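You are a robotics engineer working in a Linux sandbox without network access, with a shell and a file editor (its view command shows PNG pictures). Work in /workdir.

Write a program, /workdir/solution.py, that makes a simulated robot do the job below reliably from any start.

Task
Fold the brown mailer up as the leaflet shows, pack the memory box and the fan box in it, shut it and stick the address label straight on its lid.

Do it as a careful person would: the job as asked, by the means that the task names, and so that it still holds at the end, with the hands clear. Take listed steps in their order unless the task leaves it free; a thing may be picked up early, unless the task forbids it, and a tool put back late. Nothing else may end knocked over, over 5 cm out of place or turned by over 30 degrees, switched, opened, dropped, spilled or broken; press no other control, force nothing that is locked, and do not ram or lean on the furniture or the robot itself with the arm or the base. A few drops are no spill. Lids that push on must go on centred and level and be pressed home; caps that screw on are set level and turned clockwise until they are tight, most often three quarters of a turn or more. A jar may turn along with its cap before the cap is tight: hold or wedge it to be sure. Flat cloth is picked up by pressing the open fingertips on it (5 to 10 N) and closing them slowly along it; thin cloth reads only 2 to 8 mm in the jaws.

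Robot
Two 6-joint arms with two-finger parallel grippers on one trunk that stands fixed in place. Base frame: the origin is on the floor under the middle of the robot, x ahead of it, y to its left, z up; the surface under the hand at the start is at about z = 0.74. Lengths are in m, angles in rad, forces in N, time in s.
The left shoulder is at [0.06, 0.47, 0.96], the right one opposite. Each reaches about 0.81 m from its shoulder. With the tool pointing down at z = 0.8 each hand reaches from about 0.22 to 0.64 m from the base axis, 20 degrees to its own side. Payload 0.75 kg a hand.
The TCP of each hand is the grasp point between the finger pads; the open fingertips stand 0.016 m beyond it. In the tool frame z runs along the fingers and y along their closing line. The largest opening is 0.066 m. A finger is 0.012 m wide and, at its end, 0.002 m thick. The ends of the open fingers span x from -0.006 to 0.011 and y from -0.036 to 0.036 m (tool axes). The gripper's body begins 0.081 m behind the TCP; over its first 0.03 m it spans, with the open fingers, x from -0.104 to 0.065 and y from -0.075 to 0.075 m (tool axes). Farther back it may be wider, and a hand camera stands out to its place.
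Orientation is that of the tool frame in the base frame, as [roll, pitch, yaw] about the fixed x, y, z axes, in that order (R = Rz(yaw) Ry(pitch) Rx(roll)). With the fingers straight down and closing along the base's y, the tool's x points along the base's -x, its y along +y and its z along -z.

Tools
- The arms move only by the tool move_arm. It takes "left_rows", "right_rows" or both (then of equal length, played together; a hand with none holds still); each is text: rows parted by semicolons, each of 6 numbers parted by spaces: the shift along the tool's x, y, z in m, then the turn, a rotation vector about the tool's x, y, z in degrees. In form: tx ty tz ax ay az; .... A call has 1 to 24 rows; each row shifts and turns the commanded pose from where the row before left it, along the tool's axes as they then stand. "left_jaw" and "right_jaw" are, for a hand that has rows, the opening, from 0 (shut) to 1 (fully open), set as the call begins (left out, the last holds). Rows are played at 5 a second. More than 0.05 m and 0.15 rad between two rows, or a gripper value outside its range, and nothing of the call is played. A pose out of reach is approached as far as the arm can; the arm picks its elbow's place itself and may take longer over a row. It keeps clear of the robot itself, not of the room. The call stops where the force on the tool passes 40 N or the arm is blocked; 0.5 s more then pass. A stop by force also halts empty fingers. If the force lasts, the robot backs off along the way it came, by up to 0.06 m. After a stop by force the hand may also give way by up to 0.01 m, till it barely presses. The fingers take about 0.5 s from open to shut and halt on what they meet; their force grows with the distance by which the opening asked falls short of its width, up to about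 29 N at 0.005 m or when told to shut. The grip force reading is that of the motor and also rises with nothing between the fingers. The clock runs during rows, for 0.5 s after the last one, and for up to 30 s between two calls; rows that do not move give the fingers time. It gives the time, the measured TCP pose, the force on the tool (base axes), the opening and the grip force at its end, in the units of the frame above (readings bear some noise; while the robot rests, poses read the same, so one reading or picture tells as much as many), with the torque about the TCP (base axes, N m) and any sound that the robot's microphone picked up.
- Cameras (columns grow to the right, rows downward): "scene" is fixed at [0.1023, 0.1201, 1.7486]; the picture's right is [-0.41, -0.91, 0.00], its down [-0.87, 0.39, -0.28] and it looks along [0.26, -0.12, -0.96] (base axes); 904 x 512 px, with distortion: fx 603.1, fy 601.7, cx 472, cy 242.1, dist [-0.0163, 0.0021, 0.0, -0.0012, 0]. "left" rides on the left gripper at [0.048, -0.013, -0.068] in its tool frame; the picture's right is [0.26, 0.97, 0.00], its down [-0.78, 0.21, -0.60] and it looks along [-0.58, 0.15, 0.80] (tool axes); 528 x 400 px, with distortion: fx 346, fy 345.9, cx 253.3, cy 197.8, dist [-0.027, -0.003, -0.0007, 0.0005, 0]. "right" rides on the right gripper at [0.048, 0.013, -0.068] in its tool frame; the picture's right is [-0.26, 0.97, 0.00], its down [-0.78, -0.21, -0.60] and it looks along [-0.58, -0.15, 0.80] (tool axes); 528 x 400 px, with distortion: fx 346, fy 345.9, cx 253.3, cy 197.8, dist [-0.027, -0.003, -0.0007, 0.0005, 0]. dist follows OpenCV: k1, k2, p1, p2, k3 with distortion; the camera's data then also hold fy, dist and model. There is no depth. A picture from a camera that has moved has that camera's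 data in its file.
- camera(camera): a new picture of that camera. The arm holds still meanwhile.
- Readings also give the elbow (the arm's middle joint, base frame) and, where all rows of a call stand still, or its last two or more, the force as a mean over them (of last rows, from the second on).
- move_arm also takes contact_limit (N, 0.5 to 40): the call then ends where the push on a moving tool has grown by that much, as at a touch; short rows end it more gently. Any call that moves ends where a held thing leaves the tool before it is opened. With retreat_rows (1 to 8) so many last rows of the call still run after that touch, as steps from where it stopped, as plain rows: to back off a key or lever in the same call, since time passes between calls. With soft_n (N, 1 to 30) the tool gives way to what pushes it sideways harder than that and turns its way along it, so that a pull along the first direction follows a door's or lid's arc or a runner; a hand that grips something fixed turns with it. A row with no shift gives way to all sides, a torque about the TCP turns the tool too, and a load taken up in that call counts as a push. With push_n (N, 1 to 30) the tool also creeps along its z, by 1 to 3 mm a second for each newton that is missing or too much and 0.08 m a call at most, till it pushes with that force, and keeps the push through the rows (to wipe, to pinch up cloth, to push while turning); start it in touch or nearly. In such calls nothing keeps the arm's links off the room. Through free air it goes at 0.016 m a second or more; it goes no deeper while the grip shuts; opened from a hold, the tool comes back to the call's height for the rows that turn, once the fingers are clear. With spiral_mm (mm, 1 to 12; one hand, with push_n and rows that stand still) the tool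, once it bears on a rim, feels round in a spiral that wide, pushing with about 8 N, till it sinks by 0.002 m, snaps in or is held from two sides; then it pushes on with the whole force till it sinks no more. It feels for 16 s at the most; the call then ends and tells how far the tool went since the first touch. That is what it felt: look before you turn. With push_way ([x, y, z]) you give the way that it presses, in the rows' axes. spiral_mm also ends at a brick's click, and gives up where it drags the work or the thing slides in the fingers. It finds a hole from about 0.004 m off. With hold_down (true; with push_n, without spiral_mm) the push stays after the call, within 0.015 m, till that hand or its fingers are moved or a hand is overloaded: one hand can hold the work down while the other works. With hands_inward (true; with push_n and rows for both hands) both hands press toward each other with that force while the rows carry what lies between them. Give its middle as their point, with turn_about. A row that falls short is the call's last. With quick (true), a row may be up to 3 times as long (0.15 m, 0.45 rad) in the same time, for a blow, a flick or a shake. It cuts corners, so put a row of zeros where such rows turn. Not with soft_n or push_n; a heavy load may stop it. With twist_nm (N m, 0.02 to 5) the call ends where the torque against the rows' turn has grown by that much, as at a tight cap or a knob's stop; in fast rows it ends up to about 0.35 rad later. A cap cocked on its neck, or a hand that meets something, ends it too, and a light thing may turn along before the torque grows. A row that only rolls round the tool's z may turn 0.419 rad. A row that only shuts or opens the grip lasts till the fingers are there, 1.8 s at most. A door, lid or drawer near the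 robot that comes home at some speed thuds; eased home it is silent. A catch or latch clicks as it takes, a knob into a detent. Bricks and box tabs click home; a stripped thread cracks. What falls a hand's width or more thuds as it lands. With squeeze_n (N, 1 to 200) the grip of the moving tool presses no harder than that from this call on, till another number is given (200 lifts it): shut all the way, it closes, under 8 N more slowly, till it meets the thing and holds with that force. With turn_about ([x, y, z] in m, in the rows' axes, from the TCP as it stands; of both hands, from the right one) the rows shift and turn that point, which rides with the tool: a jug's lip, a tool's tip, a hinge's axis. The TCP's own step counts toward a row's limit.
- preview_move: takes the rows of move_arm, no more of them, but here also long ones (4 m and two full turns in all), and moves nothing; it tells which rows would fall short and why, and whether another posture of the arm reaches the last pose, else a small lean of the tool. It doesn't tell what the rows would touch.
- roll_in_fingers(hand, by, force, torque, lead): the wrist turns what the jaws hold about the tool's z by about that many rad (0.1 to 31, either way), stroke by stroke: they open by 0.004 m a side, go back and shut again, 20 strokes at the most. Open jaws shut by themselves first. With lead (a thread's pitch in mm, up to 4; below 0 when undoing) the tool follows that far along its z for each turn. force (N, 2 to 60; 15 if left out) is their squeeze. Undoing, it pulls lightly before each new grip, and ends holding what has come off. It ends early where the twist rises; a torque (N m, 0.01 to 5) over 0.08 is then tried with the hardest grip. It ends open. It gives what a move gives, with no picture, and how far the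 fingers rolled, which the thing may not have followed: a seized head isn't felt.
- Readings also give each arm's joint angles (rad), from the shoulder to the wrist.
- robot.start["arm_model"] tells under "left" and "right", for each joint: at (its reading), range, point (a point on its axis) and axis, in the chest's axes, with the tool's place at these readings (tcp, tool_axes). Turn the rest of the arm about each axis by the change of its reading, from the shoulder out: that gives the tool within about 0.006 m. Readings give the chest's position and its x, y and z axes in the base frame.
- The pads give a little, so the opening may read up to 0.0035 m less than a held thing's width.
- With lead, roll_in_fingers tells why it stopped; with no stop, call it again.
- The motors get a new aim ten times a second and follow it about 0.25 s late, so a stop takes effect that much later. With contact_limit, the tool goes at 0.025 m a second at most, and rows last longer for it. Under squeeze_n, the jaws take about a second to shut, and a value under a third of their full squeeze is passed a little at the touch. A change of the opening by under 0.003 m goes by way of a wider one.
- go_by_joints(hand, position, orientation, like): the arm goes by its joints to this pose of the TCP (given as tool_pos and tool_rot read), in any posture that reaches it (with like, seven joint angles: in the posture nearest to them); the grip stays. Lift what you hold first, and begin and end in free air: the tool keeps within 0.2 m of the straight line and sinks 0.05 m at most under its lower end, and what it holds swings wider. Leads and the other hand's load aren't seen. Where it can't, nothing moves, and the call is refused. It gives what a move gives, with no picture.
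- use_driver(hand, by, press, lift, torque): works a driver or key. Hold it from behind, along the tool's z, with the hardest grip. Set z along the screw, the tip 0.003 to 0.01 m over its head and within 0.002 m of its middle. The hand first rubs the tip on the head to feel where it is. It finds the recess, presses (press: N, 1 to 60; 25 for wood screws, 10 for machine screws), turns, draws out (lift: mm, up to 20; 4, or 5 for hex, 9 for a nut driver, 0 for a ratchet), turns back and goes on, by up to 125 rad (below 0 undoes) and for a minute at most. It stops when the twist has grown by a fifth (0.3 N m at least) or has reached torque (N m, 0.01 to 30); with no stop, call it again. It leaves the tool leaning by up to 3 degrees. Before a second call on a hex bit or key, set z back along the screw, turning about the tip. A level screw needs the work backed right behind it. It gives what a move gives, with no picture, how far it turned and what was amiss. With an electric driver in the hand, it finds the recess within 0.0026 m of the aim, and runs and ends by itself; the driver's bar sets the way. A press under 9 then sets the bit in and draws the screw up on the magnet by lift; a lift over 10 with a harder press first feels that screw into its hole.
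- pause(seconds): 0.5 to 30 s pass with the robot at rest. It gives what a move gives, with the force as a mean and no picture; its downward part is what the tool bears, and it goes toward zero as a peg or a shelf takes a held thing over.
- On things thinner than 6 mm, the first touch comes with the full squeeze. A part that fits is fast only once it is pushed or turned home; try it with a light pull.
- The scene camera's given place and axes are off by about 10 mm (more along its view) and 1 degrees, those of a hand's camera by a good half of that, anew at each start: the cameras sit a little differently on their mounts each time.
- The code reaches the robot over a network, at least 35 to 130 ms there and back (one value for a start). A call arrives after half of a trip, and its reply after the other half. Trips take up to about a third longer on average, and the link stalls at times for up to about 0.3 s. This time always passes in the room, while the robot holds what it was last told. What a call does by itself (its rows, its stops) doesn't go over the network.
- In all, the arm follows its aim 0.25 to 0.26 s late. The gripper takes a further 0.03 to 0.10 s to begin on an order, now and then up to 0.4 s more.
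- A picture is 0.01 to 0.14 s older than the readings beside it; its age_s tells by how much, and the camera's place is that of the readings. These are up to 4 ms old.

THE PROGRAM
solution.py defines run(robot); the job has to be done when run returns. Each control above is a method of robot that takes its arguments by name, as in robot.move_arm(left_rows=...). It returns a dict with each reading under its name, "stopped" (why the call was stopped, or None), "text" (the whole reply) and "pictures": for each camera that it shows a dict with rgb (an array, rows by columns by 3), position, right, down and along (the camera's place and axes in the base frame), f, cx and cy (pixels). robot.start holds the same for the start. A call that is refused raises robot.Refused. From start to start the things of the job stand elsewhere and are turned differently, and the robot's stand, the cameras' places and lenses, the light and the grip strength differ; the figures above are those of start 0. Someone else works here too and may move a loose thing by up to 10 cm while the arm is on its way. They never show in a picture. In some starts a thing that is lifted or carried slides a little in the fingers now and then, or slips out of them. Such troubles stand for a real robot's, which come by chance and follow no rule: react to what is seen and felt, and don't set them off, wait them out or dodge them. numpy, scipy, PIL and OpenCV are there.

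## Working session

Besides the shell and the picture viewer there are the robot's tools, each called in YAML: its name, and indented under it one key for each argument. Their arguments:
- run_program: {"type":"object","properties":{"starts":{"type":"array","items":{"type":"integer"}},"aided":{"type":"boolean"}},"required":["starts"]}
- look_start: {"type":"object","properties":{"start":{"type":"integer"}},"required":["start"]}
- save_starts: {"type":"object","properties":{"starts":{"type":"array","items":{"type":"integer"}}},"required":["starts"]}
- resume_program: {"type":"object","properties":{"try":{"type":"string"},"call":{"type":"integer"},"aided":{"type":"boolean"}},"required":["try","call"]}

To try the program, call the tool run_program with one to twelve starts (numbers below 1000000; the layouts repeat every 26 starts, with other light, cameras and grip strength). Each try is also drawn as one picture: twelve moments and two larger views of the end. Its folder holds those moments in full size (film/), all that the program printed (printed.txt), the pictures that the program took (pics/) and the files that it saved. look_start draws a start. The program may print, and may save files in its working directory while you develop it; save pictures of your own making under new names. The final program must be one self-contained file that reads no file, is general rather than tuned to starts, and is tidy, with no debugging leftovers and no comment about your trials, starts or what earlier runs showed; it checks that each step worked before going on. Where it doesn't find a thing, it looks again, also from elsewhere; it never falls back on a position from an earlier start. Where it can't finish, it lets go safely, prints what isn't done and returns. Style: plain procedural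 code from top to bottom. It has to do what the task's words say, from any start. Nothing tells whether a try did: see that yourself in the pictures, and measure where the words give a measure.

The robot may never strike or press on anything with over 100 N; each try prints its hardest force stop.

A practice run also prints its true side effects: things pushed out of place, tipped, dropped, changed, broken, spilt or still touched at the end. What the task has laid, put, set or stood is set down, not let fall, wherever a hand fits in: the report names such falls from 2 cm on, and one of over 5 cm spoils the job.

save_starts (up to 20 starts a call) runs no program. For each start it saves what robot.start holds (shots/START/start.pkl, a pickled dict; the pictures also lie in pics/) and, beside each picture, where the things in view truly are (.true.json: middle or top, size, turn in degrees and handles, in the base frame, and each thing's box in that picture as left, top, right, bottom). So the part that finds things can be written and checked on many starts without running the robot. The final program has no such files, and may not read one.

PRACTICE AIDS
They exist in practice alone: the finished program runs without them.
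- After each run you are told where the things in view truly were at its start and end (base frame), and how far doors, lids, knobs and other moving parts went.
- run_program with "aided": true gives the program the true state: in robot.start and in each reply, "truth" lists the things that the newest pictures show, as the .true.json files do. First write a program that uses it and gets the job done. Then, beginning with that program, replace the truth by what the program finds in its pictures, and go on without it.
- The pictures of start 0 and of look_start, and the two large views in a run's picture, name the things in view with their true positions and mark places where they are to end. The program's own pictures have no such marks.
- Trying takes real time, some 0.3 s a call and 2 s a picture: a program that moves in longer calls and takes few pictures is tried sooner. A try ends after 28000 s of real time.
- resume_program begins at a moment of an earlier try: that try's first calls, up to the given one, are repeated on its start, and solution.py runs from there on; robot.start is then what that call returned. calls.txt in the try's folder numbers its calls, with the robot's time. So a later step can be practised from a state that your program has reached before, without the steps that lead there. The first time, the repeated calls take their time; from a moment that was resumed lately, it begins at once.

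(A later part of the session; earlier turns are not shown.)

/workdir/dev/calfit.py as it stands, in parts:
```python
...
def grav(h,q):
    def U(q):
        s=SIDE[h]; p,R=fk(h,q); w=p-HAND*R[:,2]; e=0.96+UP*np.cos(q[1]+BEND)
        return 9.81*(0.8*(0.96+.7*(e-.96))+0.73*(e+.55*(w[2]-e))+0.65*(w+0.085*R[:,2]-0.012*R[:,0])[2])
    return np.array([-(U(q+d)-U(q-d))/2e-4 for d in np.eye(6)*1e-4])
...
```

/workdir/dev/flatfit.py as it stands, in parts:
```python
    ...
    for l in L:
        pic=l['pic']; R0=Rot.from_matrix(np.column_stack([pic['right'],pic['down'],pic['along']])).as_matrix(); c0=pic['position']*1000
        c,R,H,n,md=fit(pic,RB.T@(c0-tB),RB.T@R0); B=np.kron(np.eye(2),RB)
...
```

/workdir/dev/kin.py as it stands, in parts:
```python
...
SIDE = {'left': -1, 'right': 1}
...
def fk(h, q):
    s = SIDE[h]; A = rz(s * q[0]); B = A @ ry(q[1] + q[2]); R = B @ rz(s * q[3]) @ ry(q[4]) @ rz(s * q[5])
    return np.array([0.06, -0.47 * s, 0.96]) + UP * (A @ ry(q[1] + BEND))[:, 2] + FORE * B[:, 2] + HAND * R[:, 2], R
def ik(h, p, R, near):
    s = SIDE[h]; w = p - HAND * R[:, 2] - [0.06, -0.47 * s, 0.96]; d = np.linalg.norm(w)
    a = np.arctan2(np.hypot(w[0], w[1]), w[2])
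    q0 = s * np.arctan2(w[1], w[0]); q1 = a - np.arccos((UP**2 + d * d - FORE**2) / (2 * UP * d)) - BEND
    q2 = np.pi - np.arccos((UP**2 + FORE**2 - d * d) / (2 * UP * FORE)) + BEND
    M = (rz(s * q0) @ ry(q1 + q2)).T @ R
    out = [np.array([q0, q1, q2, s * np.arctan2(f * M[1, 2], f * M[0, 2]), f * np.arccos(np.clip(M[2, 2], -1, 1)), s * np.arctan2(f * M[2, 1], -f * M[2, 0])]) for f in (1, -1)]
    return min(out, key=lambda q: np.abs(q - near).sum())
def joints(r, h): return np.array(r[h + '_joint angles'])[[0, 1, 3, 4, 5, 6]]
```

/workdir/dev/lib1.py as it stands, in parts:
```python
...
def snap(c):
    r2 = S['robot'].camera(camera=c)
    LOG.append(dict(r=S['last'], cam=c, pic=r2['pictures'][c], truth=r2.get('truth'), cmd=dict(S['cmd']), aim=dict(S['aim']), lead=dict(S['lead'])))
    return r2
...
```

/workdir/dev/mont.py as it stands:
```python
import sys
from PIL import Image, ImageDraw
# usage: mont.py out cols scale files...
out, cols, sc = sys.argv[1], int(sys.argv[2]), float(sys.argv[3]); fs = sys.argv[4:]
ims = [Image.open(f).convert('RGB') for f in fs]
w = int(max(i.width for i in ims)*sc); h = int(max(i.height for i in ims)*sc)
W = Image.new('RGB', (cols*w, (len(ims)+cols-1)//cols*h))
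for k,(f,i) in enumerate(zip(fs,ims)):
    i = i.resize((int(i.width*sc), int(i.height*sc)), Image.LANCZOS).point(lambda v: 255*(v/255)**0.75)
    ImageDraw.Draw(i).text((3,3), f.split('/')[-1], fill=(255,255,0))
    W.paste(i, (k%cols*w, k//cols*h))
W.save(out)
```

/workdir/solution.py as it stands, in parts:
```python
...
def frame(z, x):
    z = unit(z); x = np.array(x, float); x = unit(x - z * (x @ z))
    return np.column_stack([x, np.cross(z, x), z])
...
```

View /tmp/a.png

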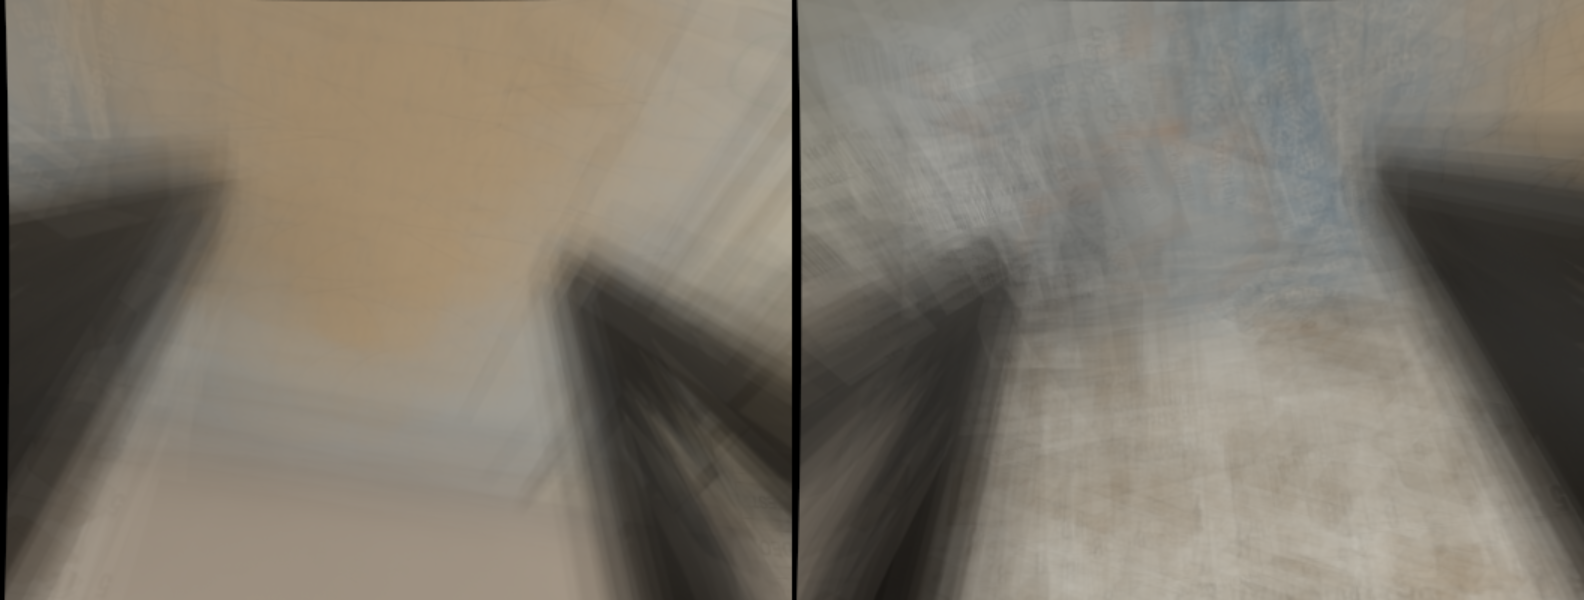

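```bash
cd /workdir; cat > dev/calfit2.py <<'E'
exec(open('dev/calfit.py').read().split('for s in (0,1,25)')[0])
import cv2
from scipy.ndimage import map_coordinates
def corners(pic_list,h):
    g=np.median([p['rgb'].astype(np.float32).sum(2) for p in pic_list],0); t=cv2.threshold((g/3).astype(np.uint8),0,1,cv2.THRESH_OTSU+cv2.THRESH_BINARY_INV)[1]
    out=[]
    for c in sorted(cv2.findContours(t,cv2.RETR_EXTERNAL,cv2.CHAIN_APPROX_NONE)[0],key=cv2.contourArea)[-2:]:
        a=cv2.approxPolyDP(c,1.5,True)[:,0]; out.append([tuple(map(int,p)) for p in a if p[1]<a[:,1].min()+45 and 20<p[0]<500])
    return sorted(out),g
G=[]
for s in (0,1,25):
  for h in ('left',):
    O=[o for o in pickle.load(open(f'/tmp/cal{s}.pkl','rb')) if o['h']==h and o['n']>150 and o['md']<.45]
    for o in O:
        p=np.array(o['r'][h+'_tool_pos']); R=Rot.from_euler('xyz',o['r'][h+'_tool_rot']).as_matrix()
        o['q']=ik(h,p,R,joints(o['r'],h)); o['mc']=R.T@(o['c0']-p*1000); o['mR']=R.T@o['R0']; o['g']=grav(h,o['q'])
        o['W']=np.linalg.cholesky(np.linalg.inv(np.linalg.inv(o['H'])*2+np.diag([.2]*3+[.001]*3)**2)).T
    print('mc',np.mean([o['mc'] for o in O],0),np.std([o['mc'] for o in O],0))
    for name,use in [('offs',[1,1,1,1,0,0,0,0]),('+flex',[1,1,1,1,1,1,1,0]),('all',[1]*8),('+base',[1,1,1,1,0,0,0,1])]:
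        sig=np.concatenate([np.array(a)*u for a,u in zip([[5]*3,[10]*3,[40]*6,[.5,.5,5],[0,5,5,20,20,20],[8]*6,[8]*6,[5,5,5,20,20]],use)])
        def res(y,rep=False):
            x=y*sig; out=[];E=[]
            for o in O:
                p,R=fk(h,o['q']+(x[6:12]+x[15:21]*o['g']+x[21:27]*np.tanh(o['g']/.02)+x[27:33]*np.sign(o['lead']))/1000); p=p*1000
                Q=Rot.from_rotvec([x[36]/1000,x[37]/1000,x[14]/1000]).as_matrix(); p=Q@(p-o['tB'])+o['tB']+[x[12],x[13],0]+x[33:36]; R=Q@R
                c=p+R@(o['mc']+x[:3]); C=R@Rot.from_rotvec(x[3:6]/1000).as_matrix()@o['mR']
                e=np.r_[c-o['c'],Rot.from_matrix(C@o['R'].T).as_rotvec()]; out.append(o['W']@e); E.append(np.r_[e[:3]+np.cross(e[3:],p+16*R[:,2]-c),R.T@e[3:]*1000])
            return np.array(E) if rep else np.r_[np.concatenate(out),y]
        r=least_squares(res,np.zeros(38),method='lm'); x=r.x*sig
        print(s,h,name,'cost %.0f'%r.cost,'rms',np.sqrt((res(r.x,1)**2).mean(0)),'mount',x[:6],'offs',x[6:12],'base',x[33:])
        if name=='all': print('      flex',x[15:21],'gl',x[21:27],'ml',x[27:33])
    pics=[l['pic'] for l in pickle.load(open(f'runs/006_start{s}/log.pkl','rb')) if l['cam']==h]; cs,g=corners(pics,h); pic=pics[0]; G.append(g)
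    K=np.array([[pic['f'],0,pic['cx']],[0,pic['fy'],pic['cy']],[0,0,1]]); c=O[0]['mc']+x[:3]; C=Rot.from_rotvec(x[3:6]/1000).as_matrix()@O[0]['mR']
    for f in cs:
        for px in f:
            d=C@np.r_[cv2.undistortPoints(np.array([[px]],float),K,pic['dist']).ravel(),1]; print('    ',px,c+d*(16-c[2])/d[2],end='')
    print()
cv2.imwrite('/tmp/a.png',(255*(np.hstack(G)/765)**.6).astype(np.uint8))
E
python3 dev/calfit2.py
```

```text
mc [ 47.3 -12.7 -67.4] [0.6 0.4 0.3]
0 left offs cost 114 rms [0.5 0.4 0.5 1.9 2.2 1.3] mount [  2.1  -8.1   2.4  -6.8 -13.9  -2. ] offs [  2.   -3.5   5.3  11.4 -35.5  44.6] base [0. 0. 0. 0. 0.]
0 left +flex cost 82 rms [0.5 0.4 0.4 1.8 2.2 1.4] mount [  2.   -8.1   2.3  -6.  -14.   -2.7] offs [  2.2  -7.4   7.1  10.7 -36.6  44.8] base [0. 0. 0. 0. 0.]
0 left all cost 25 rms [0.2 0.3 0.3 1.  1.2 0.7] mount [  1.8  -7.9   3.1  -5.3 -14.2  -1.6] offs [  0.1   1.6   4.1  11.7 -36.2  46.9] base [-4.4  2.4  1.9  0.6 -4.2]
      flex [ 0.  -0.1 -0.3  1.4 -2.7  2.3] gl [ 0.   0.1  0.2 -0.7  0.3 -0.3] ml [ 0.4  0.1 -0.1 -0.7 -0.3 -0.8]
0 left +base cost 39 rms [0.3 0.3 0.3 1.2 1.3 1. ] mount [  1.9  -7.9   2.9  -5.5 -14.2  -1.9] offs [  0.2   1.9   3.2  12.  -36.1  46.5] base [-4.3  2.3  1.9  0.6 -4.3]
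     (160, 116) [  8.8 -33.5  16. ]     (156, 115) [  8.8 -34.5  16. ]     (158, 151) [ -1.3 -33.   16. ]     (400, 174) [ 8.6 32.6 16. ]     (383, 201) [-1.2 32.6 16. ]     (407, 176) [ 8.5 34.9 16. ]
mc [ 47.2 -12.8 -67.2] [0.6 0.6 0.4]
1 left offs cost 70 rms [0.4 0.4 0.3 2.4 1.6 1.5] mount [ 6.3 -1.2 -6.3 14.4  5.4  3.1] offs [ -4.8   1.5  -7.6   4.5  22.7 -31.9] base [0. 0. 0. 0. 0.]
1 left +flex cost 46 rms [0.4 0.3 0.3 1.9 1.4 1.1] mount [ 6.1 -1.2 -6.2 14.1  6.5  1.7] offs [ -5.1   1.3  -9.    4.7  23.9 -34.5] base [0. 0. 0. 0. 0.]
1 left all cost 21 rms [0.2 0.3 0.3 1.4 1.  1. ] mount [ 6.  -1.3 -6.3 14.2  6.8  1.8] offs [  5.8  -1.8  -6.7   3.4  23.1 -33.9] base [ 4.4  1.7 -0.4 -0.8  2.8]
      flex [ 0.   0.1  0.4  4.   4.7 -2.1] gl [ 0.  -0.1 -0.3 -0.2 -0.  -0.3] ml [-0.2 -0.2 -0.2 -0.6 -0.1 -0.6]
1 left +base cost 32 rms [0.2 0.4 0.3 1.7 1.1 1.3] mount [ 6.  -1.3 -6.4 14.1  6.3  2.8] offs [  5.9  -3.7  -6.4   3.2  23.4 -33. ] base [ 4.   2.  -1.5 -0.1  4.7]
     (149, 118) [  9.5 -33.3  16. ]     (139, 118) [  8.8 -36.   16. ]     (145, 154) [ -2.2 -33.5  16. ]     (148, 145) [  1.  -32.9  16. ]     (369, 172) [ 9.  32.6 16. ]     (355, 199) [-1.4 32.7 16. ]     (377, 175) [ 8.7 35.4 16. ]
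mc [ 47.7 -12.5 -67.3] [0.4 0.7 0.3]
25 left offs cost 120 rms [0.3 0.4 0.7 2.6 2.8 2. ] mount [  5.5  -4.2 -10.7  -4.1   0.9  -5.5] offs [-21.9   0.6  -9.1  48.9  23.4  90.5] base [0. 0. 0. 0. 0.]
25 left +flex cost 83 rms [0.3 0.4 0.5 1.9 2.3 1.6] mount [  5.4  -4.2 -10.3  -4.3   1.   -4.8] offs [-22.1  -0.5  -9.5  49.3  23.8  91. ] base [0. 0. 0. 0. 0.]
25 left all cost 29 rms [0.2 0.3 0.3 1.2 1.3 1. ] mount [  5.9  -4.6 -10.6  -6.1  -0.7  -6.2] offs [-12.3  -9.8  -5.7  47.8  25.2  87.8] base [ 2.7  2.9 -3.8 -0.1  8.7]
      flex [ 0.   0.1 -0.3 -0.1 -3.1  7.7] gl [ 0.  -0.4 -0.2  0.1  0.3 -0.3] ml [ 0.2 -0.2 -0.3 -0.4 -0.3 -0.5]
25 left +base cost 35 rms [0.2 0.3 0.3 1.3 1.2 1.2] mount [  5.8  -4.7 -10.5  -5.9  -0.7  -6.5] offs [-12.3  -9.6  -7.1  47.7  25.4  87.5] base [ 2.6  3.  -3.7  0.   8.9]
     (156, 111) [  8.6 -32.1  16. ]     (148, 110) [  8.3 -34.4  16. ]     (153, 143) [ -1.9 -31.9  16. ]     (368, 163) [ 8.7 34.1 16. ]     (355, 186) [-0.5 33.9 16. ]     (355, 192) [-2.8 35.  16. ]
```

```bash
cd /workdir
cat > dev/calfit3.py <<'E'
exec(open('dev/calfit.py').read().split('for s in (0,1,25)')[0])
import cv2
from scipy.ndimage import map_coordinates
MC={'left':np.array([47.4,-12.6,-67.3]),'right':np.array([47.3,12.3,-68.1])}
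MR={'left':Rot.from_rotvec([-31.15,-23.9,72.5],degrees=True).as_matrix(),'right':Rot.from_rotvec([-25.65,-33.3,100.8],degrees=True).as_matrix()}
CAL={}
for s in (0,1,25):
  for h in ('left','right'):
    O=[o for o in pickle.load(open(f'/tmp/cal{s}.pkl','rb')) if o['h']==h]
    pics=[l['pic'] for l in pickle.load(open(f'runs/006_start{s}/log.pkl','rb')) if l['cam']==h]; pic=pics[0]
    g=np.median([p['rgb'].astype(np.float32).sum(2) for p in pics],0); t=cv2.threshold((g/3).astype(np.uint8),0,1,cv2.THRESH_OTSU+cv2.THRESH_BINARY_INV)[1]
    K=np.array([[pic['f'],0,pic['cx']],[0,pic['fy'],pic['cy']],[0,0,1]])
    for o in O:
        p=np.array(o['r'][h+'_tool_pos']); R=Rot.from_euler('xyz',o['r'][h+'_tool_rot']).as_matrix()
        o['q']=ik(h,p,R,joints(o['r'],h)); o['W']=np.linalg.cholesky(np.linalg.inv(np.linalg.inv(o['H'])*2+np.diag([.2]*3+[.001]*3)**2)).T
        o['qc']=None; Rc=o['R0']@MR[h].T; o['qc']=ik(h,(o['c0']-Rc@MC[h])/1000,Rc,o['q'])
    for key in ('q','qc'):
        sig=np.r_[[5]*3,[10]*3,[40]*6,[4]*3,5,5]
        def res(y,rep=False):
            x=y*sig; out=[];E=[]; sh=np.array([60,-470*SIDE[h],960])
            for o in O:
                p,R=fk(h,o[key]+x[6:12]/1000); p=p*1000
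                Q=Rot.from_rotvec([x[15]/1000,x[16]/1000,0]).as_matrix(); p=Q@(p-sh)+sh+x[12:15]; R=Q@R
                c=p+R@(MC[h]+x[:3]); C=R@Rot.from_rotvec(x[3:6]/1000).as_matrix()@MR[h]
                e=np.r_[c-o['c'],Rot.from_matrix(C@o['R'].T).as_rotvec()]; out.append(o['W']@e); E.append(np.r_[e[:3]+np.cross(e[3:],p+16*R[:,2]-c),R.T@e[3:]*1000])
            return np.array(E) if rep else np.r_[np.concatenate(out),y]
        r=least_squares(res,np.zeros(17),method='lm'); x=r.x*sig
        print(s,h,key,'cost %.0f'%r.cost,'rms',np.sqrt((res(r.x,1)**2).mean(0)),*(['mount',x[:6],'base',x[12:]] if key=='qc' else []))
    CAL[s,h]=x
    # finger silhouettes as rays in the tool frame
    c=MC[h]+x[:3]; C=Rot.from_rotvec(x[3:6]/1000).as_matrix()@MR[h]
    CAL[s,h,'img']=(g,c,C)
pickle.dump(CAL,open('dev/cal.pkl','wb'))
open('dev/calvals.py','w').write('CALS = '+repr({k:[round(float(a),2) for a in v] for k,v in CAL.items() if len(k)==2})+'\n')
# servo
for s in (0,25,1):
  for h in ('left','right'):
    A=[];B=[];Ld=[]
    for l in pickle.load(open(f'runs/006_start{s}/log.pkl','rb')):
        if l['cam']!=h: continue
        if any('reach' in k for k in l['r']): break
        q=ik(h,np.array(l['r'][h+'_tool_pos']),Rot.from_euler('xyz',l['r'][h+'_tool_rot']).as_matrix(),joints(l['r'],h)); B.append((q-ik(h,*l['cmd'][h],q))*1000); Ld.append(l['lead'][h]*1000/np.array([4.5, 12.5, 6.5, 3, 3, 8.5])); A.append(grav(h,q))
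    A,B,Ld=map(np.array,(A,B,Ld))
    for j in (1,2,3,4):
        X=np.c_[Ld[:,j],A[:,j]]
        c=np.linalg.lstsq(X,B[:,j],rcond=None)[0]; print(f'{s} {h[0]}{j} g {abs(A[:,j]).mean():.1f}',c,'sd %.1f'%np.std(B[:,j]-X@c),end=' | ')
    print()
d=pickle.load(open('shots/0/start.pkl','rb'))['pictures']['scene']
for px,z in [((300,447),.833),((700,257),.833),((70,202),.74),((575,42),.74),((688,232),.74),((172,452),.74)]:
    r=d['along']+d['right']*(px[0]-d['cx'])/d['f']+d['down']*(px[1]-d['cy'])/d['f']; print((d['position']+r*(z-d['position'][2])/r[2])*1000,end='')
E
python3 dev/calfit3.py
```

```text
0 left q cost 29 rms [0.2 0.3 0.2 1.2 1.3 0.9]
0 left qc cost 39 rms [0.3 0.3 0.3 1.2 1.4 1. ] mount [  1.9  -7.9   2.9  -5.5 -14.2  -1.5] base [-5.4  2.1  0.7  0.5 -4.2]
0 right q cost 14 rms [0.2 0.2 0.3 1.  1.1 0.6]
0 right qc cost 19 rms [0.2 0.2 0.3 1.3 0.9 1.2] mount [ 3.1  3.7 -5.1  0.2 -5.8  1.7] base [-4.2  4.9  0.1 -2.  -1.8]
1 left q cost 26 rms [0.2 0.4 0.2 1.3 1.2 1. ]
1 left qc cost 32 rms [0.2 0.4 0.3 1.8 1.1 1.3] mount [ 6.  -1.4 -6.5 14.1  6.3  2.1] base [ 5.4  2.6 -0.2 -0.1  4.6]
1 right q cost 28 rms [0.2 0.3 0.2 0.9 0.6 1.1]
1 right qc cost 54 rms [0.2 0.5 0.4 1.2 0.9 1.6] mount [-0.5  1.3 -0.9 -6.7  0.2  4.2] base [-11.3  11.   -2.7  -8.9  -8. ]
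25 left q cost 32 rms [0.3 0.3 0.2 1.4 1.2 1.2]
25 left qc cost 35 rms [0.2 0.3 0.3 1.3 1.2 1.3] mount [  5.9  -4.6 -10.5  -6.1  -0.7  -5. ] base [ 4.7  3.4 -0.6 -0.5  8.5]
25 right q cost 14 rms [0.2 0.2 0.2 0.6 0.9 1.2]
25 right qc cost 13 rms [0.2 0.2 0.2 0.8 0.9 0.6] mount [-5.3 -2.5  3.5 -3.7  1.3  1.9] base [-2.2  1.5 -0.6  1.5  2.6]
0 l1 g 4.2 [-8.2  0.1] sd 5.7 | 0 l2 g 2.6 [-7.2  1.9] sd 5.5 | 0 l3 g 0.2 [ -1.9 -40.5] sd 11.1 | 0 l4 g 0.1 [-2.8 -8.3] sd 6.2 | 
0 r1 g 8.2 [-13.4   1.1] sd 6.5 | 0 r2 g 3.3 [-7.9 -0.3] sd 11.8 | 0 r3 g 0.1 [-2.1 55.2] sd 6.8 | 0 r4 g 0.2 [-2.9 16.3] sd 8.3 | 
25 l1 g 5.3 [-9.6  0.6] sd 3.7 | 25 l2 g 2.5 [-6.9 -1.1] sd 4.1 | 25 l3 g 0.1 [ -4.8 -17.6] sd 4.9 | 25 l4 g 0.1 [ -3.8 -12.3] sd 4.1 | 
25 r1 g 8.3 [-14.1   1.7] sd 4.4 | 25 r2 g 3.3 [-6.1 -1.5] sd 8.8 | 25 r3 g 0.1 [-7.3 51. ] sd 8.3 | 25 r4 g 0.3 [-4.  29.9] sd 6.5 | 
1 l1 g 5.3 [-10.8   0.5] sd 3.0 | 1 l2 g 2.5 [-8.3  0.7] sd 2.9 | 1 l3 g 0.2 [ -3.3 -16.6] sd 3.3 | 1 l4 g 0.2 [-4.7 -3.8] sd 3.7 | 
1 r1 g 8.3 [-15.3   1.8] sd 3.1 | 1 r2 g 3.2 [-5.7 -2.1] sd 6.1 | 1 r3 g 0.2 [-7.4 -5.6] sd 5.8 | 1 r4 g 0.1 [-3.1 44.5] sd 4.8 | 
[170.3 360.9 833. ][ 178.9 -307.6  833. ][735.7 618.5 740. ][ 659.2 -349.9  740. ][ 234.6 -354.9  740. ][253.5 572.3 740. ]
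```

```bash
cd /workdir; cat > dev/core.py <<'E'
"""Folds the mailer, packs the two boxes, shuts it and sticks the label on.

Lengths are in mm. The world frame is the robot's base frame with z = 0 on the table.
The mailer's frame lies under the middle of its floor: x to the right, y to the lid, z up.
A pose is a 4 x 4 matrix; that of a hand has its origin between the two fingertips.
"""
import cv2
import numpy as np
from scipy.ndimage import map_coordinates
from scipy.optimize import least_squares
from scipy.spatial.transform import Rotation

L, R = 'left', 'right'
UP = np.array([0., 0., 1.])


class Failed(Exception):
    """A step of the job that could not be done."""


# ---------------------------------------------------------------- geometry

def unit(v):
    return np.asarray(v, float) / np.linalg.norm(v)


def make(p=(0, 0, 0), rot=None):
    T = np.eye(4)
    T[:3, 3] = p
    if rot is not None:
        T[:3, :3] = rot
    return T


def shift(x, y, z):
    return make((x, y, z))


def spin(vector):
    return cv2.Rodrigues(np.asarray(vector, float))[0]


def spin_of(T):
    return Rotation.from_matrix(T[:3, :3]).as_rotvec()


def turn(axis, degrees, about=(0, 0, 0)):
    rot = spin(unit(axis) * np.radians(degrees))
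    return make(about - rot @ np.asarray(about, float), rot)


def inv(T):
    return make(-T[:3, :3].T @ T[:3, 3], T[:3, :3].T)


def apply(T, points):
    return np.asarray(points, float) @ T[:3, :3].T + T[:3, 3]


def sin(degrees):
    return np.sin(np.radians(degrees))


def cos(degrees):
    return np.cos(np.radians(degrees))


def heading(v):
    return np.degrees(np.arctan2(v[1], v[0]))


def tool(p, roll, tilt=0, toward=0):
    """Fingertips at p with the camera's side facing roll, then tilted to point toward a heading."""
    T = turn((sin(toward), -cos(toward), 0), tilt) @ turn(UP, roll) @ turn((1, 0, 0), 180)
    return make(p, T[:3, :3])


def between(A, B, step=35, angle=6.3):
    rv = spin_of(inv(A) @ B)
    way = B[:3, 3] - A[:3, 3]
    n = int(max(1, np.ceil(np.linalg.norm(way) / step), np.ceil(np.degrees(np.linalg.norm(rv)) / angle)))
    return [make(A[:3, 3] + way * i / n, A[:3, :3] @ spin(rv * i / n)) for i in range(1, n + 1)]


# ---------------------------------------------------------------- the arms

TABLE = 740.
SIDE = {L: -1, R: 1}
SHOULDER = {L: np.array([60., 470., 220.]), R: np.array([60., -470., 220.])}
UPPER_ARM, FOREARM, HAND, BEND = np.hypot(300, 59.55), 300., 199.8, np.arctan2(59.55, 300)
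TIP = shift(3.6, 0, 16)
LOW = np.array([-3.0, -1.8, 0.3, -3.0, -1.78, -3.0])
HIGH = np.array([3.0, 1.19, 3.05, 3.0, 2.15, 3.0])
MOUNT = {L: make((47.4, -12.6, -67.3), spin(np.radians([-31.15, -23.9, 72.5]))),
         R: make((47.3, 12.3, -68.1), spin(np.radians([-25.65, -33.3, 100.8])))}

now = {}
arm = {L: {}, R: {}}


def about_y(a):
    c, s = np.cos(a), np.sin(a)
    return np.array([[c, 0, s], [0, 1, 0], [-s, 0, c]])


def about_z(a):
    c, s = np.cos(a), np.sin(a)
    return np.array([[c, -s, 0], [s, c, 0], [0, 0, 1]])


def forward(hand, q):
    """The TCP's pose as the robot reckons it from its joints."""
    s = SIDE[hand]
    waist = about_z(s * q[0])
    fore = waist @ about_y(q[1] + q[2])
    rot = fore @ about_z(s * q[3]) @ about_y(q[4]) @ about_z(s * q[5])
    elbow = SHOULDER[hand] + UPPER_ARM * (waist @ about_y(q[1] + BEND))[:, 2]
    return make(elbow + FOREARM * fore[:, 2] + HAND * rot[:, 2], rot)


def backward(hand, T):
    """The joints for a TCP pose; beyond the arm's length they break the elbow's limit."""
    s = SIDE[hand]
    w = T[:3, 3] - HAND * T[:3, 2] - SHOULDER[hand]
    d = min(np.linalg.norm(w), UPPER_ARM + FOREARM - 1e-6)
    q0 = s * np.arctan2(w[1], w[0])
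    q1 = (np.arctan2(np.hypot(w[0], w[1]), w[2]) - BEND
          - np.arccos((UPPER_ARM ** 2 + d * d - FOREARM ** 2) / (2 * UPPER_ARM * d)))
    q2 = np.pi + BEND - np.arccos((UPPER_ARM ** 2 + FOREARM ** 2 - d * d) / (2 * UPPER_ARM * FOREARM))
    M = (about_z(s * q0) @ about_y(q1 + q2)).T @ T[:3, :3]
    return np.array([q0, q1, q2, s * np.arctan2(M[1, 2], M[0, 2]), np.arccos(np.clip(M[2, 2], -1, 1)),
                     s * np.arctan2(M[2, 1], -M[2, 0])])


def base_error(hand, errors):
    return make(SHOULDER[hand] + errors[12:15], spin([errors[15], errors[16], 0])) @ make(-SHOULDER[hand])


def true_pose(hand, q, errors=None):
    """Where the fingertips really are; errors: camera mount (6), joint offsets (6), arm base (5)."""
    errors = arm[hand]['errors'] if errors is None else errors
    return base_error(hand, errors) @ forward(hand, q + errors[6:12]) @ TIP


def joints_for(hand, T):
    errors = arm[hand]['errors']
    return backward(hand, inv(base_error(hand, errors)) @ T @ inv(TIP)) - errors[6:12]


def mount(hand, errors=None):
    """The camera's pose in the fingertips' frame."""
    errors = arm[hand]['errors'] if errors is None else errors
    return inv(TIP) @ make(MOUNT[hand][:3, 3] + errors[:3], spin(errors[3:6]) @ MOUNT[hand][:3, :3])


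def reaches(hand, T):
    q = joints_for(hand, T)
    return bool(np.all((q > LOW) & (q < HIGH)))


def read_pose(hand):
    reply = now['reply']
    return make(np.array(reply[hand + '_tool_pos']) * 1000 - TABLE * UP,
                Rotation.from_euler('xyz', reply[hand + '_tool_rot']).as_matrix())


def read_joints(hand):
    return backward(hand, read_pose(hand))


def where(hand):
    return true_pose(hand, read_joints(hand))


def aim(hand):
    return true_pose(hand, arm[hand]['q'])


def width(hand):
    return now['reply'][hand + '_width'] * 1000


def force(hand):
    return np.array(now['reply'][hand + '_ft_force'])


def lag(q, way):
    """How far the joints stay behind their command, from friction and from the arm's weight."""
    load = 5.9 * np.sin(q[1] + BEND) + 3.1 * np.sin(q[1] + q[2])
    stick = np.array([4.5, 3 + 1.4 * load, 7, 3.5, 3.5, 8])
    sag = np.array([0, max(0, 3 * (load - 4.3)), 1, 0, 0, 0])
    return (stick * way - sag) / 1000


def take_over(hand):
    arm[hand].update(command=read_pose(hand), q=read_joints(hand), way=np.zeros(6), trim=np.zeros(6))


def begin(robot):
    now.update(robot=robot, reply=robot.start, sounds=[])
    for hand in arm:
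        arm[hand]['errors'] = np.zeros(17)
        take_over(hand)


def row_to(hand, T):
    a = arm[hand]
    q = joints_for(hand, T)
    a['way'] = np.clip(a['way'] + 300 * (q - a['q']), -1, 1)
    command = forward(hand, np.clip(q + lag(q, a['way']) + a['trim'], LOW - 0.025, HIGH + 0.025))
    step = inv(a['command']) @ command
    a.update(q=q, command=command)
    return ' '.join('%.6f' % v for v in np.r_[step[:3, 3] / 1000, np.degrees(spin_of(step))])


def play(paths, jaws=None, **options):
    """Takes the hands through their lists of poses, one row each. Returns why it stopped, if it did."""
    for hand, path in paths.items():
        for T in path:
            if not reaches(hand, T):
                raise Failed('the %s arm does not reach %s %s' % (hand, T[:3, 3].round(), np.degrees(joints_for(hand, T)).round()))
    n = max(len(path) for path in paths.values())
    for first in range(0, n, 24):
        call = {hand + '_jaw': float(np.clip(gap / 66, 0, 1)) for hand, gap in (jaws or {}).items() if not first}
        for hand, path in paths.items():
            call[hand + '_rows'] = ';'.join(row_to(hand, path[min(i, len(path) - 1)])
                                            for i in range(first, min(n, first + 24)))
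        reply = now['reply'] = now['robot'].move_arm(**call, **options)
        now['calls'] = now.get('calls', 0) + 1
        odd = {k: v for k, v in reply.items() if not k.startswith(('left_', 'right_', 'chest')) and 'allow a turn' not in k and k not in ('text', 'clock', 'pictures', 'truth') and v}
        if odd: log('  !!', odd)
        if reply['stopped']:
            for hand in paths:
                take_over(hand)
            return reply['stopped']
    return None


def route(hand, poses, step=35, angle=6.3):
    path, last = [], aim(hand)
    for T in poses:
        path += between(last, T, step, angle)
        last = T
    return path


def move(hand, *poses, step=35, angle=6.3, jaw=None, **options):
    return play({hand: route(hand, poses, step, angle)}, None if jaw is None else {hand: jaw}, **options)


def grip(hand, gap, **options):
    play({hand: [aim(hand)] * 2}, {hand: gap}, **options)
    return width(hand)
E
cat > dev/dbg.py <<'E'

import pickle
np.set_printoptions(precision=1, suppress=True, linewidth=250)
PICS = []
def log(*a):
    with open('log.txt', 'a') as f: print(*a, file=f)
def truth():
    for t in now['reply'].get('truth') or []: now.setdefault('T', {})[t['name']] = dict(t, at=now['reply'].get('clock'))
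    return now.get('T', {})
def true_mailer():
    m = truth()['brown mailer']
    return shift(m['centre'][0] * 1000, m['centre'][1] * 1000, 0) @ turn(UP, m['yaw'])
def snap(c):
    r = now['robot'].camera(camera=c); now['calls'] = now.get('calls', 0) + 1
    if 'truth' in r: now['reply']['truth'] = r['truth']
    return r['pictures'][c]
def fmt(v): return '(' + ','.join('%.0f' % a for a in v) + ')'
def tell(tag='', hands=(L, R)):
    T = truth(); m = T.get('brown mailer'); M = inv(now['M']) if 'M' in now else np.eye(4); ck = now['reply'].get('clock')
    log(f"#{now.get('calls',0)} {tag}", *[f"{h[0]}{fmt((M @ where(h))[:3,3])}e{fmt(M[:3,:3] @ (where(h) - aim(h))[:3,3])}F{fmt(M[:3,:3] @ force(h))}w{width(h):.0f}" for h in hands],
        *([f"M{fmt(apply(M, np.array(m['centre']) * 1000 - TABLE * UP))}y{m['yaw']:.0f}t{m['tilt']:.0f}"] if m else []),
        *['%s=%.0f' % (''.join(w[0] for w in n.split()[2:]), t['now']) for n, t in sorted(T.items()) if abs(t.get('now', 0)) > 0.7 and t['at'] == ck])
def use_cal(s):
    for h in arm: arm[h]['errors'] = np.array(CALS[s, h]) * np.r_[[1] * 3, [.001] * 9, [1] * 3, .001, .001]
E
cat > dev/e5.py <<'E'
def run(robot):
    begin(robot); use_cal(0); M = now['M'] = true_mailer()
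    hold = lambda z: M @ tool((70, 15, z), -25, 45, 155)
    sc = lambda v, z, t=40: M @ tool((-55, v, z), 0, t, 90) @ shift(0, -33, 0)
    log(sc(0,0)[:3,:3], joints_for(L, sc(-135,0))*57.3)
    play({R: route(R, [hold(100), hold(15)]), L: route(L, [sc(-120, 120, 10), sc(-136, 15, 25)])}, {R: 0}); tell()
    move(R, hold(-4), step=8); tell()
    move(L, sc(-136, -2, 25), step=8); snap('scene'); tell()
    for v in (-128, -124, -120):
        move(L, sc(v, -2, 25), step=3); tell(v)
    snap(L); snap(R)
    for a in (3, 6, 10, 15, 20, 30, 40, 50, 60, 70, 80, 90):
        move(L, sc(-56.5 - 63 * cos(a), 63 * sin(a), 25), step=3); tell(a)
        if a in (15, 50, 90): snap(R)
    move(L, sc(-90, 75, 25), sc(-130, 60, 25), step=5); tell('off'); snap(R); snap('scene')
    for i in range(3):
        now['reply'] = robot.pause(seconds=3); tell('wait')
E
cat > dev/b <<'E'
#!/bin/bash
cd /workdir; cat dev/core.py dev/calvals.py dev/dbg.py dev/$1.py > solution.py; python3 -c "import ast;ast.parse(open('solution.py').read())"; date
E
cat > dev/r <<'E'
#!/bin/bash
# show the log of the last run and make a montage of its pictures
cd /workdir; d=$(ls -d runs/* | tail -1); echo $d $(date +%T); cat $d/log.txt
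python3 dev/mont.py /tmp/a.png ${1:-4} ${2:-0.8} $(ls $d/pics/*.png | grep -v '/000_' | grep -v scene)
E
chmod +x dev/b dev/r; dev/b e5
```

```text
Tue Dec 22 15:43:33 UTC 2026
```

run_program:
  starts: [0]
  aided: true

```text
start 0: the program crashed; ended at 0 s after 0 calls; force stops 0; side effects: none; picture: runs/007_start0/film.png
truly, at the start (base frame, m): brown mailer middle [0.372, 0.244, 0.741], turned -90.0 degrees; memory box middle [0.349, -0.075, 0.748], turned 179.0 degrees; brown mailer inside top [0.376, 0.244, 0.743], turned -90.0 degrees; fan box middle [0.486, -0.017, 0.751], turned 91.0 degrees; address label middle [0.357, -0.228, 0.815], turned -115.0 degrees; brown mailer back wall middle [0.463, 0.244, 0.741], turned to -0.0 degrees (shut 90.0, open 0.0); brown mailer right back ear middle [0.462, 0.129, 0.741], turned to 0.0 degrees (shut 90.0, open 0.0); brown mailer lid middle [0.552, 0.244, 0.741], turned to -0.0 degrees (shut 90.0, open 0.0); brown mailer left back ear middle [0.461, 0.359, 0.741], turned to 0.0 degrees (shut 90.0, open 0.0); brown mailer right outer wall middle [0.373, 0.116, 0.741], turned to -0.0 degrees (shut 90.0, open 0.0); brown mailer right inner wall middle [0.373, 0.042, 0.741], turned to 0.0 degrees (shut 90.0, open 0.0); brown mailer left outer wall middle [0.372, 0.371, 0.741], turned to -0.0 degrees (shut 90.0, open 0.0); brown mailer front wall middle [0.282, 0.243, 0.741], turned to 0.0 degrees (shut 90.0, open 0.0); label feeder middle [0.381, -0.24, 0.777], turned -115.0 degrees; brown mailer right lid wing middle [0.552, 0.137, 0.741], turned to 0.0 degrees (shut 90.0, open 0.0); brown mailer left lid wing middle [0.551, 0.351, 0.741], turned to 0.0 degrees (shut 90.0, open 0.0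)
truly, at the end (base frame, m): brown mailer middle [0.372, 0.244, 0.741], turned -90.0 degrees; memory box middle [0.349, -0.075, 0.748], turned 179.0 degrees; brown mailer inside top [0.376, 0.244, 0.743], turned -90.0 degrees; fan box middle [0.486, -0.017, 0.751], turned 91.0 degrees; address label middle [0.357, -0.228, 0.815], turned -115.0 degrees; brown mailer back wall middle [0.463, 0.244, 0.741], turned to -0.0 degrees (shut 90.0, open 0.0); brown mailer right back ear middle [0.462, 0.129, 0.741], turned to 0.0 degrees (shut 90.0, open 0.0); brown mailer lid middle [0.552, 0.244, 0.741], turned to -0.0 degrees (shut 90.0, open 0.0); brown mailer left back ear middle [0.461, 0.359, 0.741], turned to 0.0 degrees (shut 90.0, open 0.0); brown mailer right outer wall middle [0.373, 0.116, 0.741], turned to -0.0 degrees (shut 90.0, open 0.0); brown mailer right inner wall middle [0.373, 0.042, 0.741], turned to 0.0 degrees (shut 90.0, open 0.0); brown mailer left outer wall middle [0.372, 0.371, 0.741], turned to -0.0 degrees (shut 90.0, open 0.0); brown mailer front wall middle [0.282, 0.243, 0.741], turned to 0.0 degrees (shut 90.0, open 0.0); label feeder middle [0.381, -0.24, 0.777], turned -115.0 degrees; brown mailer right lid wing middle [0.552, 0.137, 0.741], turned to 0.0 degrees (shut 90.0, open 0.0); brown mailer left lid wing middle [0.551, 0.351, 0.741], turned to 0.0 degrees (shut 90.0, open 0.0)
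truly, parts that move: brown mailer back wall turns from 90 (shut) to 0 (open) degrees: -0 at the start, -0 to -0 on the way, -0 at the end; brown mailer right back ear turns from 90 (shut) to 0 (open) degrees: 0 at the start, 0 to 0 on the way, 0 at the end; brown mailer lid turns from 90 (shut) to 0 (open) degrees: -0 at the start, -0 to -0 on the way, -0 at the end; brown mailer left back ear turns from 90 (shut) to 0 (open) degrees: 0 at the start, 0 to 0 on the way, 0 at the end; brown mailer right outer wall turns from 90 (shut) to 0 (open) degrees: -0 at the start, -0 to -0 on the way, -0 at the end; brown mailer right inner wall turns from 90 (shut) to 0 (open) degrees: 0 at the start, 0 to 0 on the way, 0 at the end; brown mailer left outer wall turns from 90 (shut) to 0 (open) degrees: -0 at the start, -0 to -0 on the way, -0 at the end; brown mailer front wall turns from 90 (shut) to 0 (open) degrees: 0 at the start, 0 to 0 on the way, 0 at the end
Traceback (most recent call last):
  File "solution.py", line 284, in run
    play({R: route(R, [hold(100), hold(15)]), L: route(L, [sc(-120, 120, 10), sc(-136, 15, 25)])}, {R: 0}); tell()
    ~~~~^^^^^^^^^^^^^^^^^^^^^^^^^^^^^^^^^^^^^^^^^^^^^^^^^^^^^^^^^^^^^^^^^^^^^^^^^^^^^^^^^^^^^^^^^^^^^^^^^^
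  File "solution.py", line 221, in play
    raise Failed('the %s arm does not reach %s %s' % (hand, T[:3, 3].round(), np.degrees(joints_for(hand, T)).round()))
<run_path>.Failed: the left arm does not reach [272. 299.  61.] [ 50.   1. 147. -41.  26. 173.]
```

```bash
cd /workdir; dev/r 3
```

```text
runs/007_start0 15:43:56
[[ 0.  -0.8  0.6]
 [-1.  -0.  -0. ]
 [ 0.  -0.6 -0.8]] [  67.9   18.9  155.3 -106.3   40.  -101. ]Traceback (most recent call last):
  File "/workdir/dev/mont.py", line 6, in <module>
    w = int(max(i.width for i in ims)*sc); h = int(max(i.height for i in ims)*sc)
            ~~~^^^^^^^^^^^^^^^^^^^^^^
ValueError: max() iterable argument is empty
```

```bash
cd /workdir; python3 - <<'E'
s=open('dev/core.py').read()
s=s.replace('''def backward(hand, T):
    """The joints for a TCP pose; beyond the arm's length they break the elbow's limit."""''','''def backward(hand, T, near):
    """The joints for a TCP pose that lie nearest to the given ones; too far a pose breaks the elbow's limit."""''')
s=s.replace('''    return np.array([q0, q1, q2, s * np.arctan2(M[1, 2], M[0, 2]), np.arccos(np.clip(M[2, 2], -1, 1)),
                     s * np.arctan2(M[2, 1], -M[2, 0])])
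''','''    pitch = np.arccos(np.clip(M[2, 2], -1, 1))
    changes = [np.array([q0, q1, q2, s * np.arctan2(f * M[1, 2], f * M[0, 2]), f * pitch,
                         s * np.arctan2(f * M[2, 1], -f * M[2, 0])]) - near for f in (1, -1)]
    return near + min(((c + np.pi) % (2 * np.pi) - np.pi for c in changes), key=lambda c: c @ c)
''')
s=s.replace('''def joints_for(hand, T):
    errors = arm[hand]['errors']
    return backward(hand, inv(base_error(hand, errors)) @ T @ inv(TIP)) - errors[6:12]


def reaches(hand, T):
    q = joints_for(hand, T)
    return bool(np.all((q > LOW) & (q < HIGH)))
''','''def joints_for(hand, T, near=None):
    errors = arm[hand]['errors']
    near = arm[hand]['q'] if near is None else near
    return backward(hand, inv(base_error(hand, errors)) @ T @ inv(TIP), near + errors[6:12]) - errors[6:12]


def follow(hand, path, near=None):
    joints = []
    for T in path:
        near = joints_for(hand, T, near)
        joints.append(near)
    return np.array(joints)


def allowed(q):
    return bool(np.all((q > LOW) & (q < HIGH)))
''')
s=s.replace("return backward(hand, read_pose(hand))","return backward(hand, read_pose(hand), np.delete(now['reply'][hand + '_joint angles'], 2))")
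s=s.replace('''        for T in path:
            if not reaches(hand, T):
                raise Failed('the %s arm does not reach %s %s' % (hand, T[:3, 3].round(), np.degrees(joints_for(hand, T)).round()))
''','''        for T, q in zip(path, follow(hand, path)):
            if not allowed(q):
                raise Failed('the %s arm does not reach %s %s' % (hand, T[:3, 3].round(), np.degrees(q).round()))
''')
s+='''

def swing_path(hand, goal):
    start = arm[hand]['q']
    for n in range(int(np.abs(goal - start).max() / 0.12) + 1, 200):
        path = [true_pose(hand, start + (goal - start) * i / n) for i in range(n + 1)]
        if all(len(between(A, B)) == 1 for A, B in zip(path, path[1:])):
            return path[1:]


def posture(hand, T, flip=False):
    return joints_for(hand, T, np.array([0, 0, 1.5, 0, -1.5 if flip else 1.5, 0]))


def swing(goals, jaws=None):
    return play({hand: swing_path(hand, q) for hand, q in goals.items()}, jaws)
'''
open('dev/core.py','w').write(s)
E
cat > dev/mock.py <<'E'
# dry run: an ideal robot without a world
import sys, pickle, json, runpy, os, numpy as np
from scipy.spatial.transform import Rotation as Rot
s = int(sys.argv[1]) if len(sys.argv) > 1 else 0
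G = runpy.run_path('/workdir/solution.py')
class Robot:
    class Refused(Exception): pass
    def __init__(self):
        self.start = pickle.load(open(f'/workdir/shots/{s}/start.pkl', 'rb'))
        T = {}
        for c in ['scene', 'left', 'right']:
            for t in json.load(open(f'/workdir/shots/{s}/pics/000_{c}.true.json'))['things']: T[t['name']] = t
        self.start['truth'] = list(T.values()); self.r = {k: v for k, v in self.start.items() if k != 'arm_model'}; self.n = 0
    def move_arm(self, **k):
        r = self.r = dict(self.r)
        for h in ('left', 'right'):
            if h + '_rows' not in k: continue
            T = G['make'](np.array(r[h + '_tool_pos']) * 1000 - [0, 0, 740], Rot.from_euler('xyz', r[h + '_tool_rot']).as_matrix()); q = np.delete(r[h + '_joint angles'], 2)
            rows = k[h + '_rows'].split(';')
            for row in rows:
                v = np.array(row.split(), float); assert np.linalg.norm(v[:3]) < .05 and np.linalg.norm(v[3:]) < 8.59, v
                T = T @ G['make'](v[:3] * 1000, G['spin'](np.radians(v[3:]))); q0 = q; q = G['backward'](h, T, q)
                if abs(q - q0).max() > .45: print('JUMP', h, np.degrees(q0).round(), np.degrees(q).round())
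            r[h + '_tool_pos'] = list((T[:3, 3] + [0, 0, 740]) / 1000); r[h + '_tool_rot'] = list(Rot.from_matrix(T[:3, :3]).as_euler('xyz')); r[h + '_joint angles'] = list(np.insert(q, 2, 0))
            if h + '_jaw' in k: r[h + '_width'] = k[h + '_jaw'] * .066
        r['clock'] += .5 + .2 * len(rows)
        return r
    def pause(self, seconds): self.r['clock'] += seconds; return self.r
    def camera(self, camera): self.n += 1; return dict(pictures={camera: self.start['pictures'][camera]})
os.chdir('/tmp'); open('log.txt', 'w')
r = Robot()
try: G['run'](r); print('mock ok', round(r.r['clock']), 's', r.n, 'pictures')
except Exception as e:
    import traceback; print(''.join(traceback.format_exc().splitlines(True)[3:])[-900:])
E
cat > dev/e5.py <<'E'
def run(robot):
    begin(robot); use_cal(0); M = now['M'] = true_mailer()
    hold = lambda z: M @ tool((70, 15, z), -25, 45, 155)
    sc = lambda v, z, t=40: M @ tool((-30, v, z), 180, t, 90) @ shift(0, 33, 0)
    swing({R: posture(R, hold(100)), L: posture(L, sc(-125, 100, 20))}, {R: 0})
    play({R: route(R, [hold(15)]), L: route(L, [sc(-136, 15, 25)])}); tell()
    move(R, hold(-4), step=8); tell()
    move(L, sc(-136, -2, 25), step=8); snap('scene'); tell()
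    for v in (-128, -124, -120):
        move(L, sc(v, -2, 25), step=3); tell(v)
    snap(L); snap(R)
    for a in (3, 6, 10, 15, 20, 30, 40, 50, 60, 70, 80, 90):
        move(L, sc(-56.5 - 63 * cos(a), 63 * sin(a), 25), step=3); tell(a)
        if a in (15, 50, 90): snap(R)
    move(L, sc(-90, 75, 25), sc(-130, 60, 25), step=5); tell('off'); snap(R); snap('scene')
    for i in range(3):
        now['reply'] = robot.pause(seconds=3); tell('wait')
E
dev/b e5; python3 dev/mock.py 0
```

```text
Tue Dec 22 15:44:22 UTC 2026
         ~~~~~~~~^^^
  File "/workdir/solution.py", line 301, in run
    swing({R: posture(R, hold(100)), L: posture(L, sc(-125, 100, 20))}, {R: 0})
              ~~~~~~~^^^^^^^^^^^^^^
  File "/workdir/solution.py", line 267, in posture
    return joints_for(hand, T, np.array([0, 0, 1.5, 0, -1.5 if flip else 1.5, 0]))
TypeError: joints_for() takes 2 positional arguments but 3 were given
```

```bash
cd /workdir; python3 - <<'E'
s=open('dev/core.py').read()
s=s.replace('''def joints_for(hand, T):
    errors = arm[hand]['errors']
    return backward(hand, inv(base_error(hand, errors)) @ T @ inv(TIP)) - errors[6:12]
''','''def joints_for(hand, T, near=None):
    errors = arm[hand]['errors']
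    near = arm[hand]['q'] if near is None else near
    return backward(hand, inv(base_error(hand, errors)) @ T @ inv(TIP), near + errors[6:12]) - errors[6:12]
''').replace('''def reaches(hand, T):
    q = joints_for(hand, T)
''','''def follow(hand, path, near=None):
    joints = []
    for T in path:
        near = joints_for(hand, T, near)
        joints.append(near)
    return np.array(joints)


def allowed(q):
''').replace('''    return joints_for(hand, T, np.array([0, 0, 1.5, 0, -1.5 if flip else 1.5, 0]))
''','''    q = joints_for(hand, T)
    if (q[4] < 0) != flip:
        q = q * [1, 1, 1, 1, -1, 1] + [0, 0, 0, np.pi, 0, np.pi]
    return joints_for(hand, T, (q + np.pi) % (2 * np.pi) - np.pi)
''')
open('dev/core.py','w').write(s)
E
dev/b e5; python3 dev/mock.py 0
```

```text
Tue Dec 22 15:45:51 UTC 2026
mock ok 37 s 8 pictures
```

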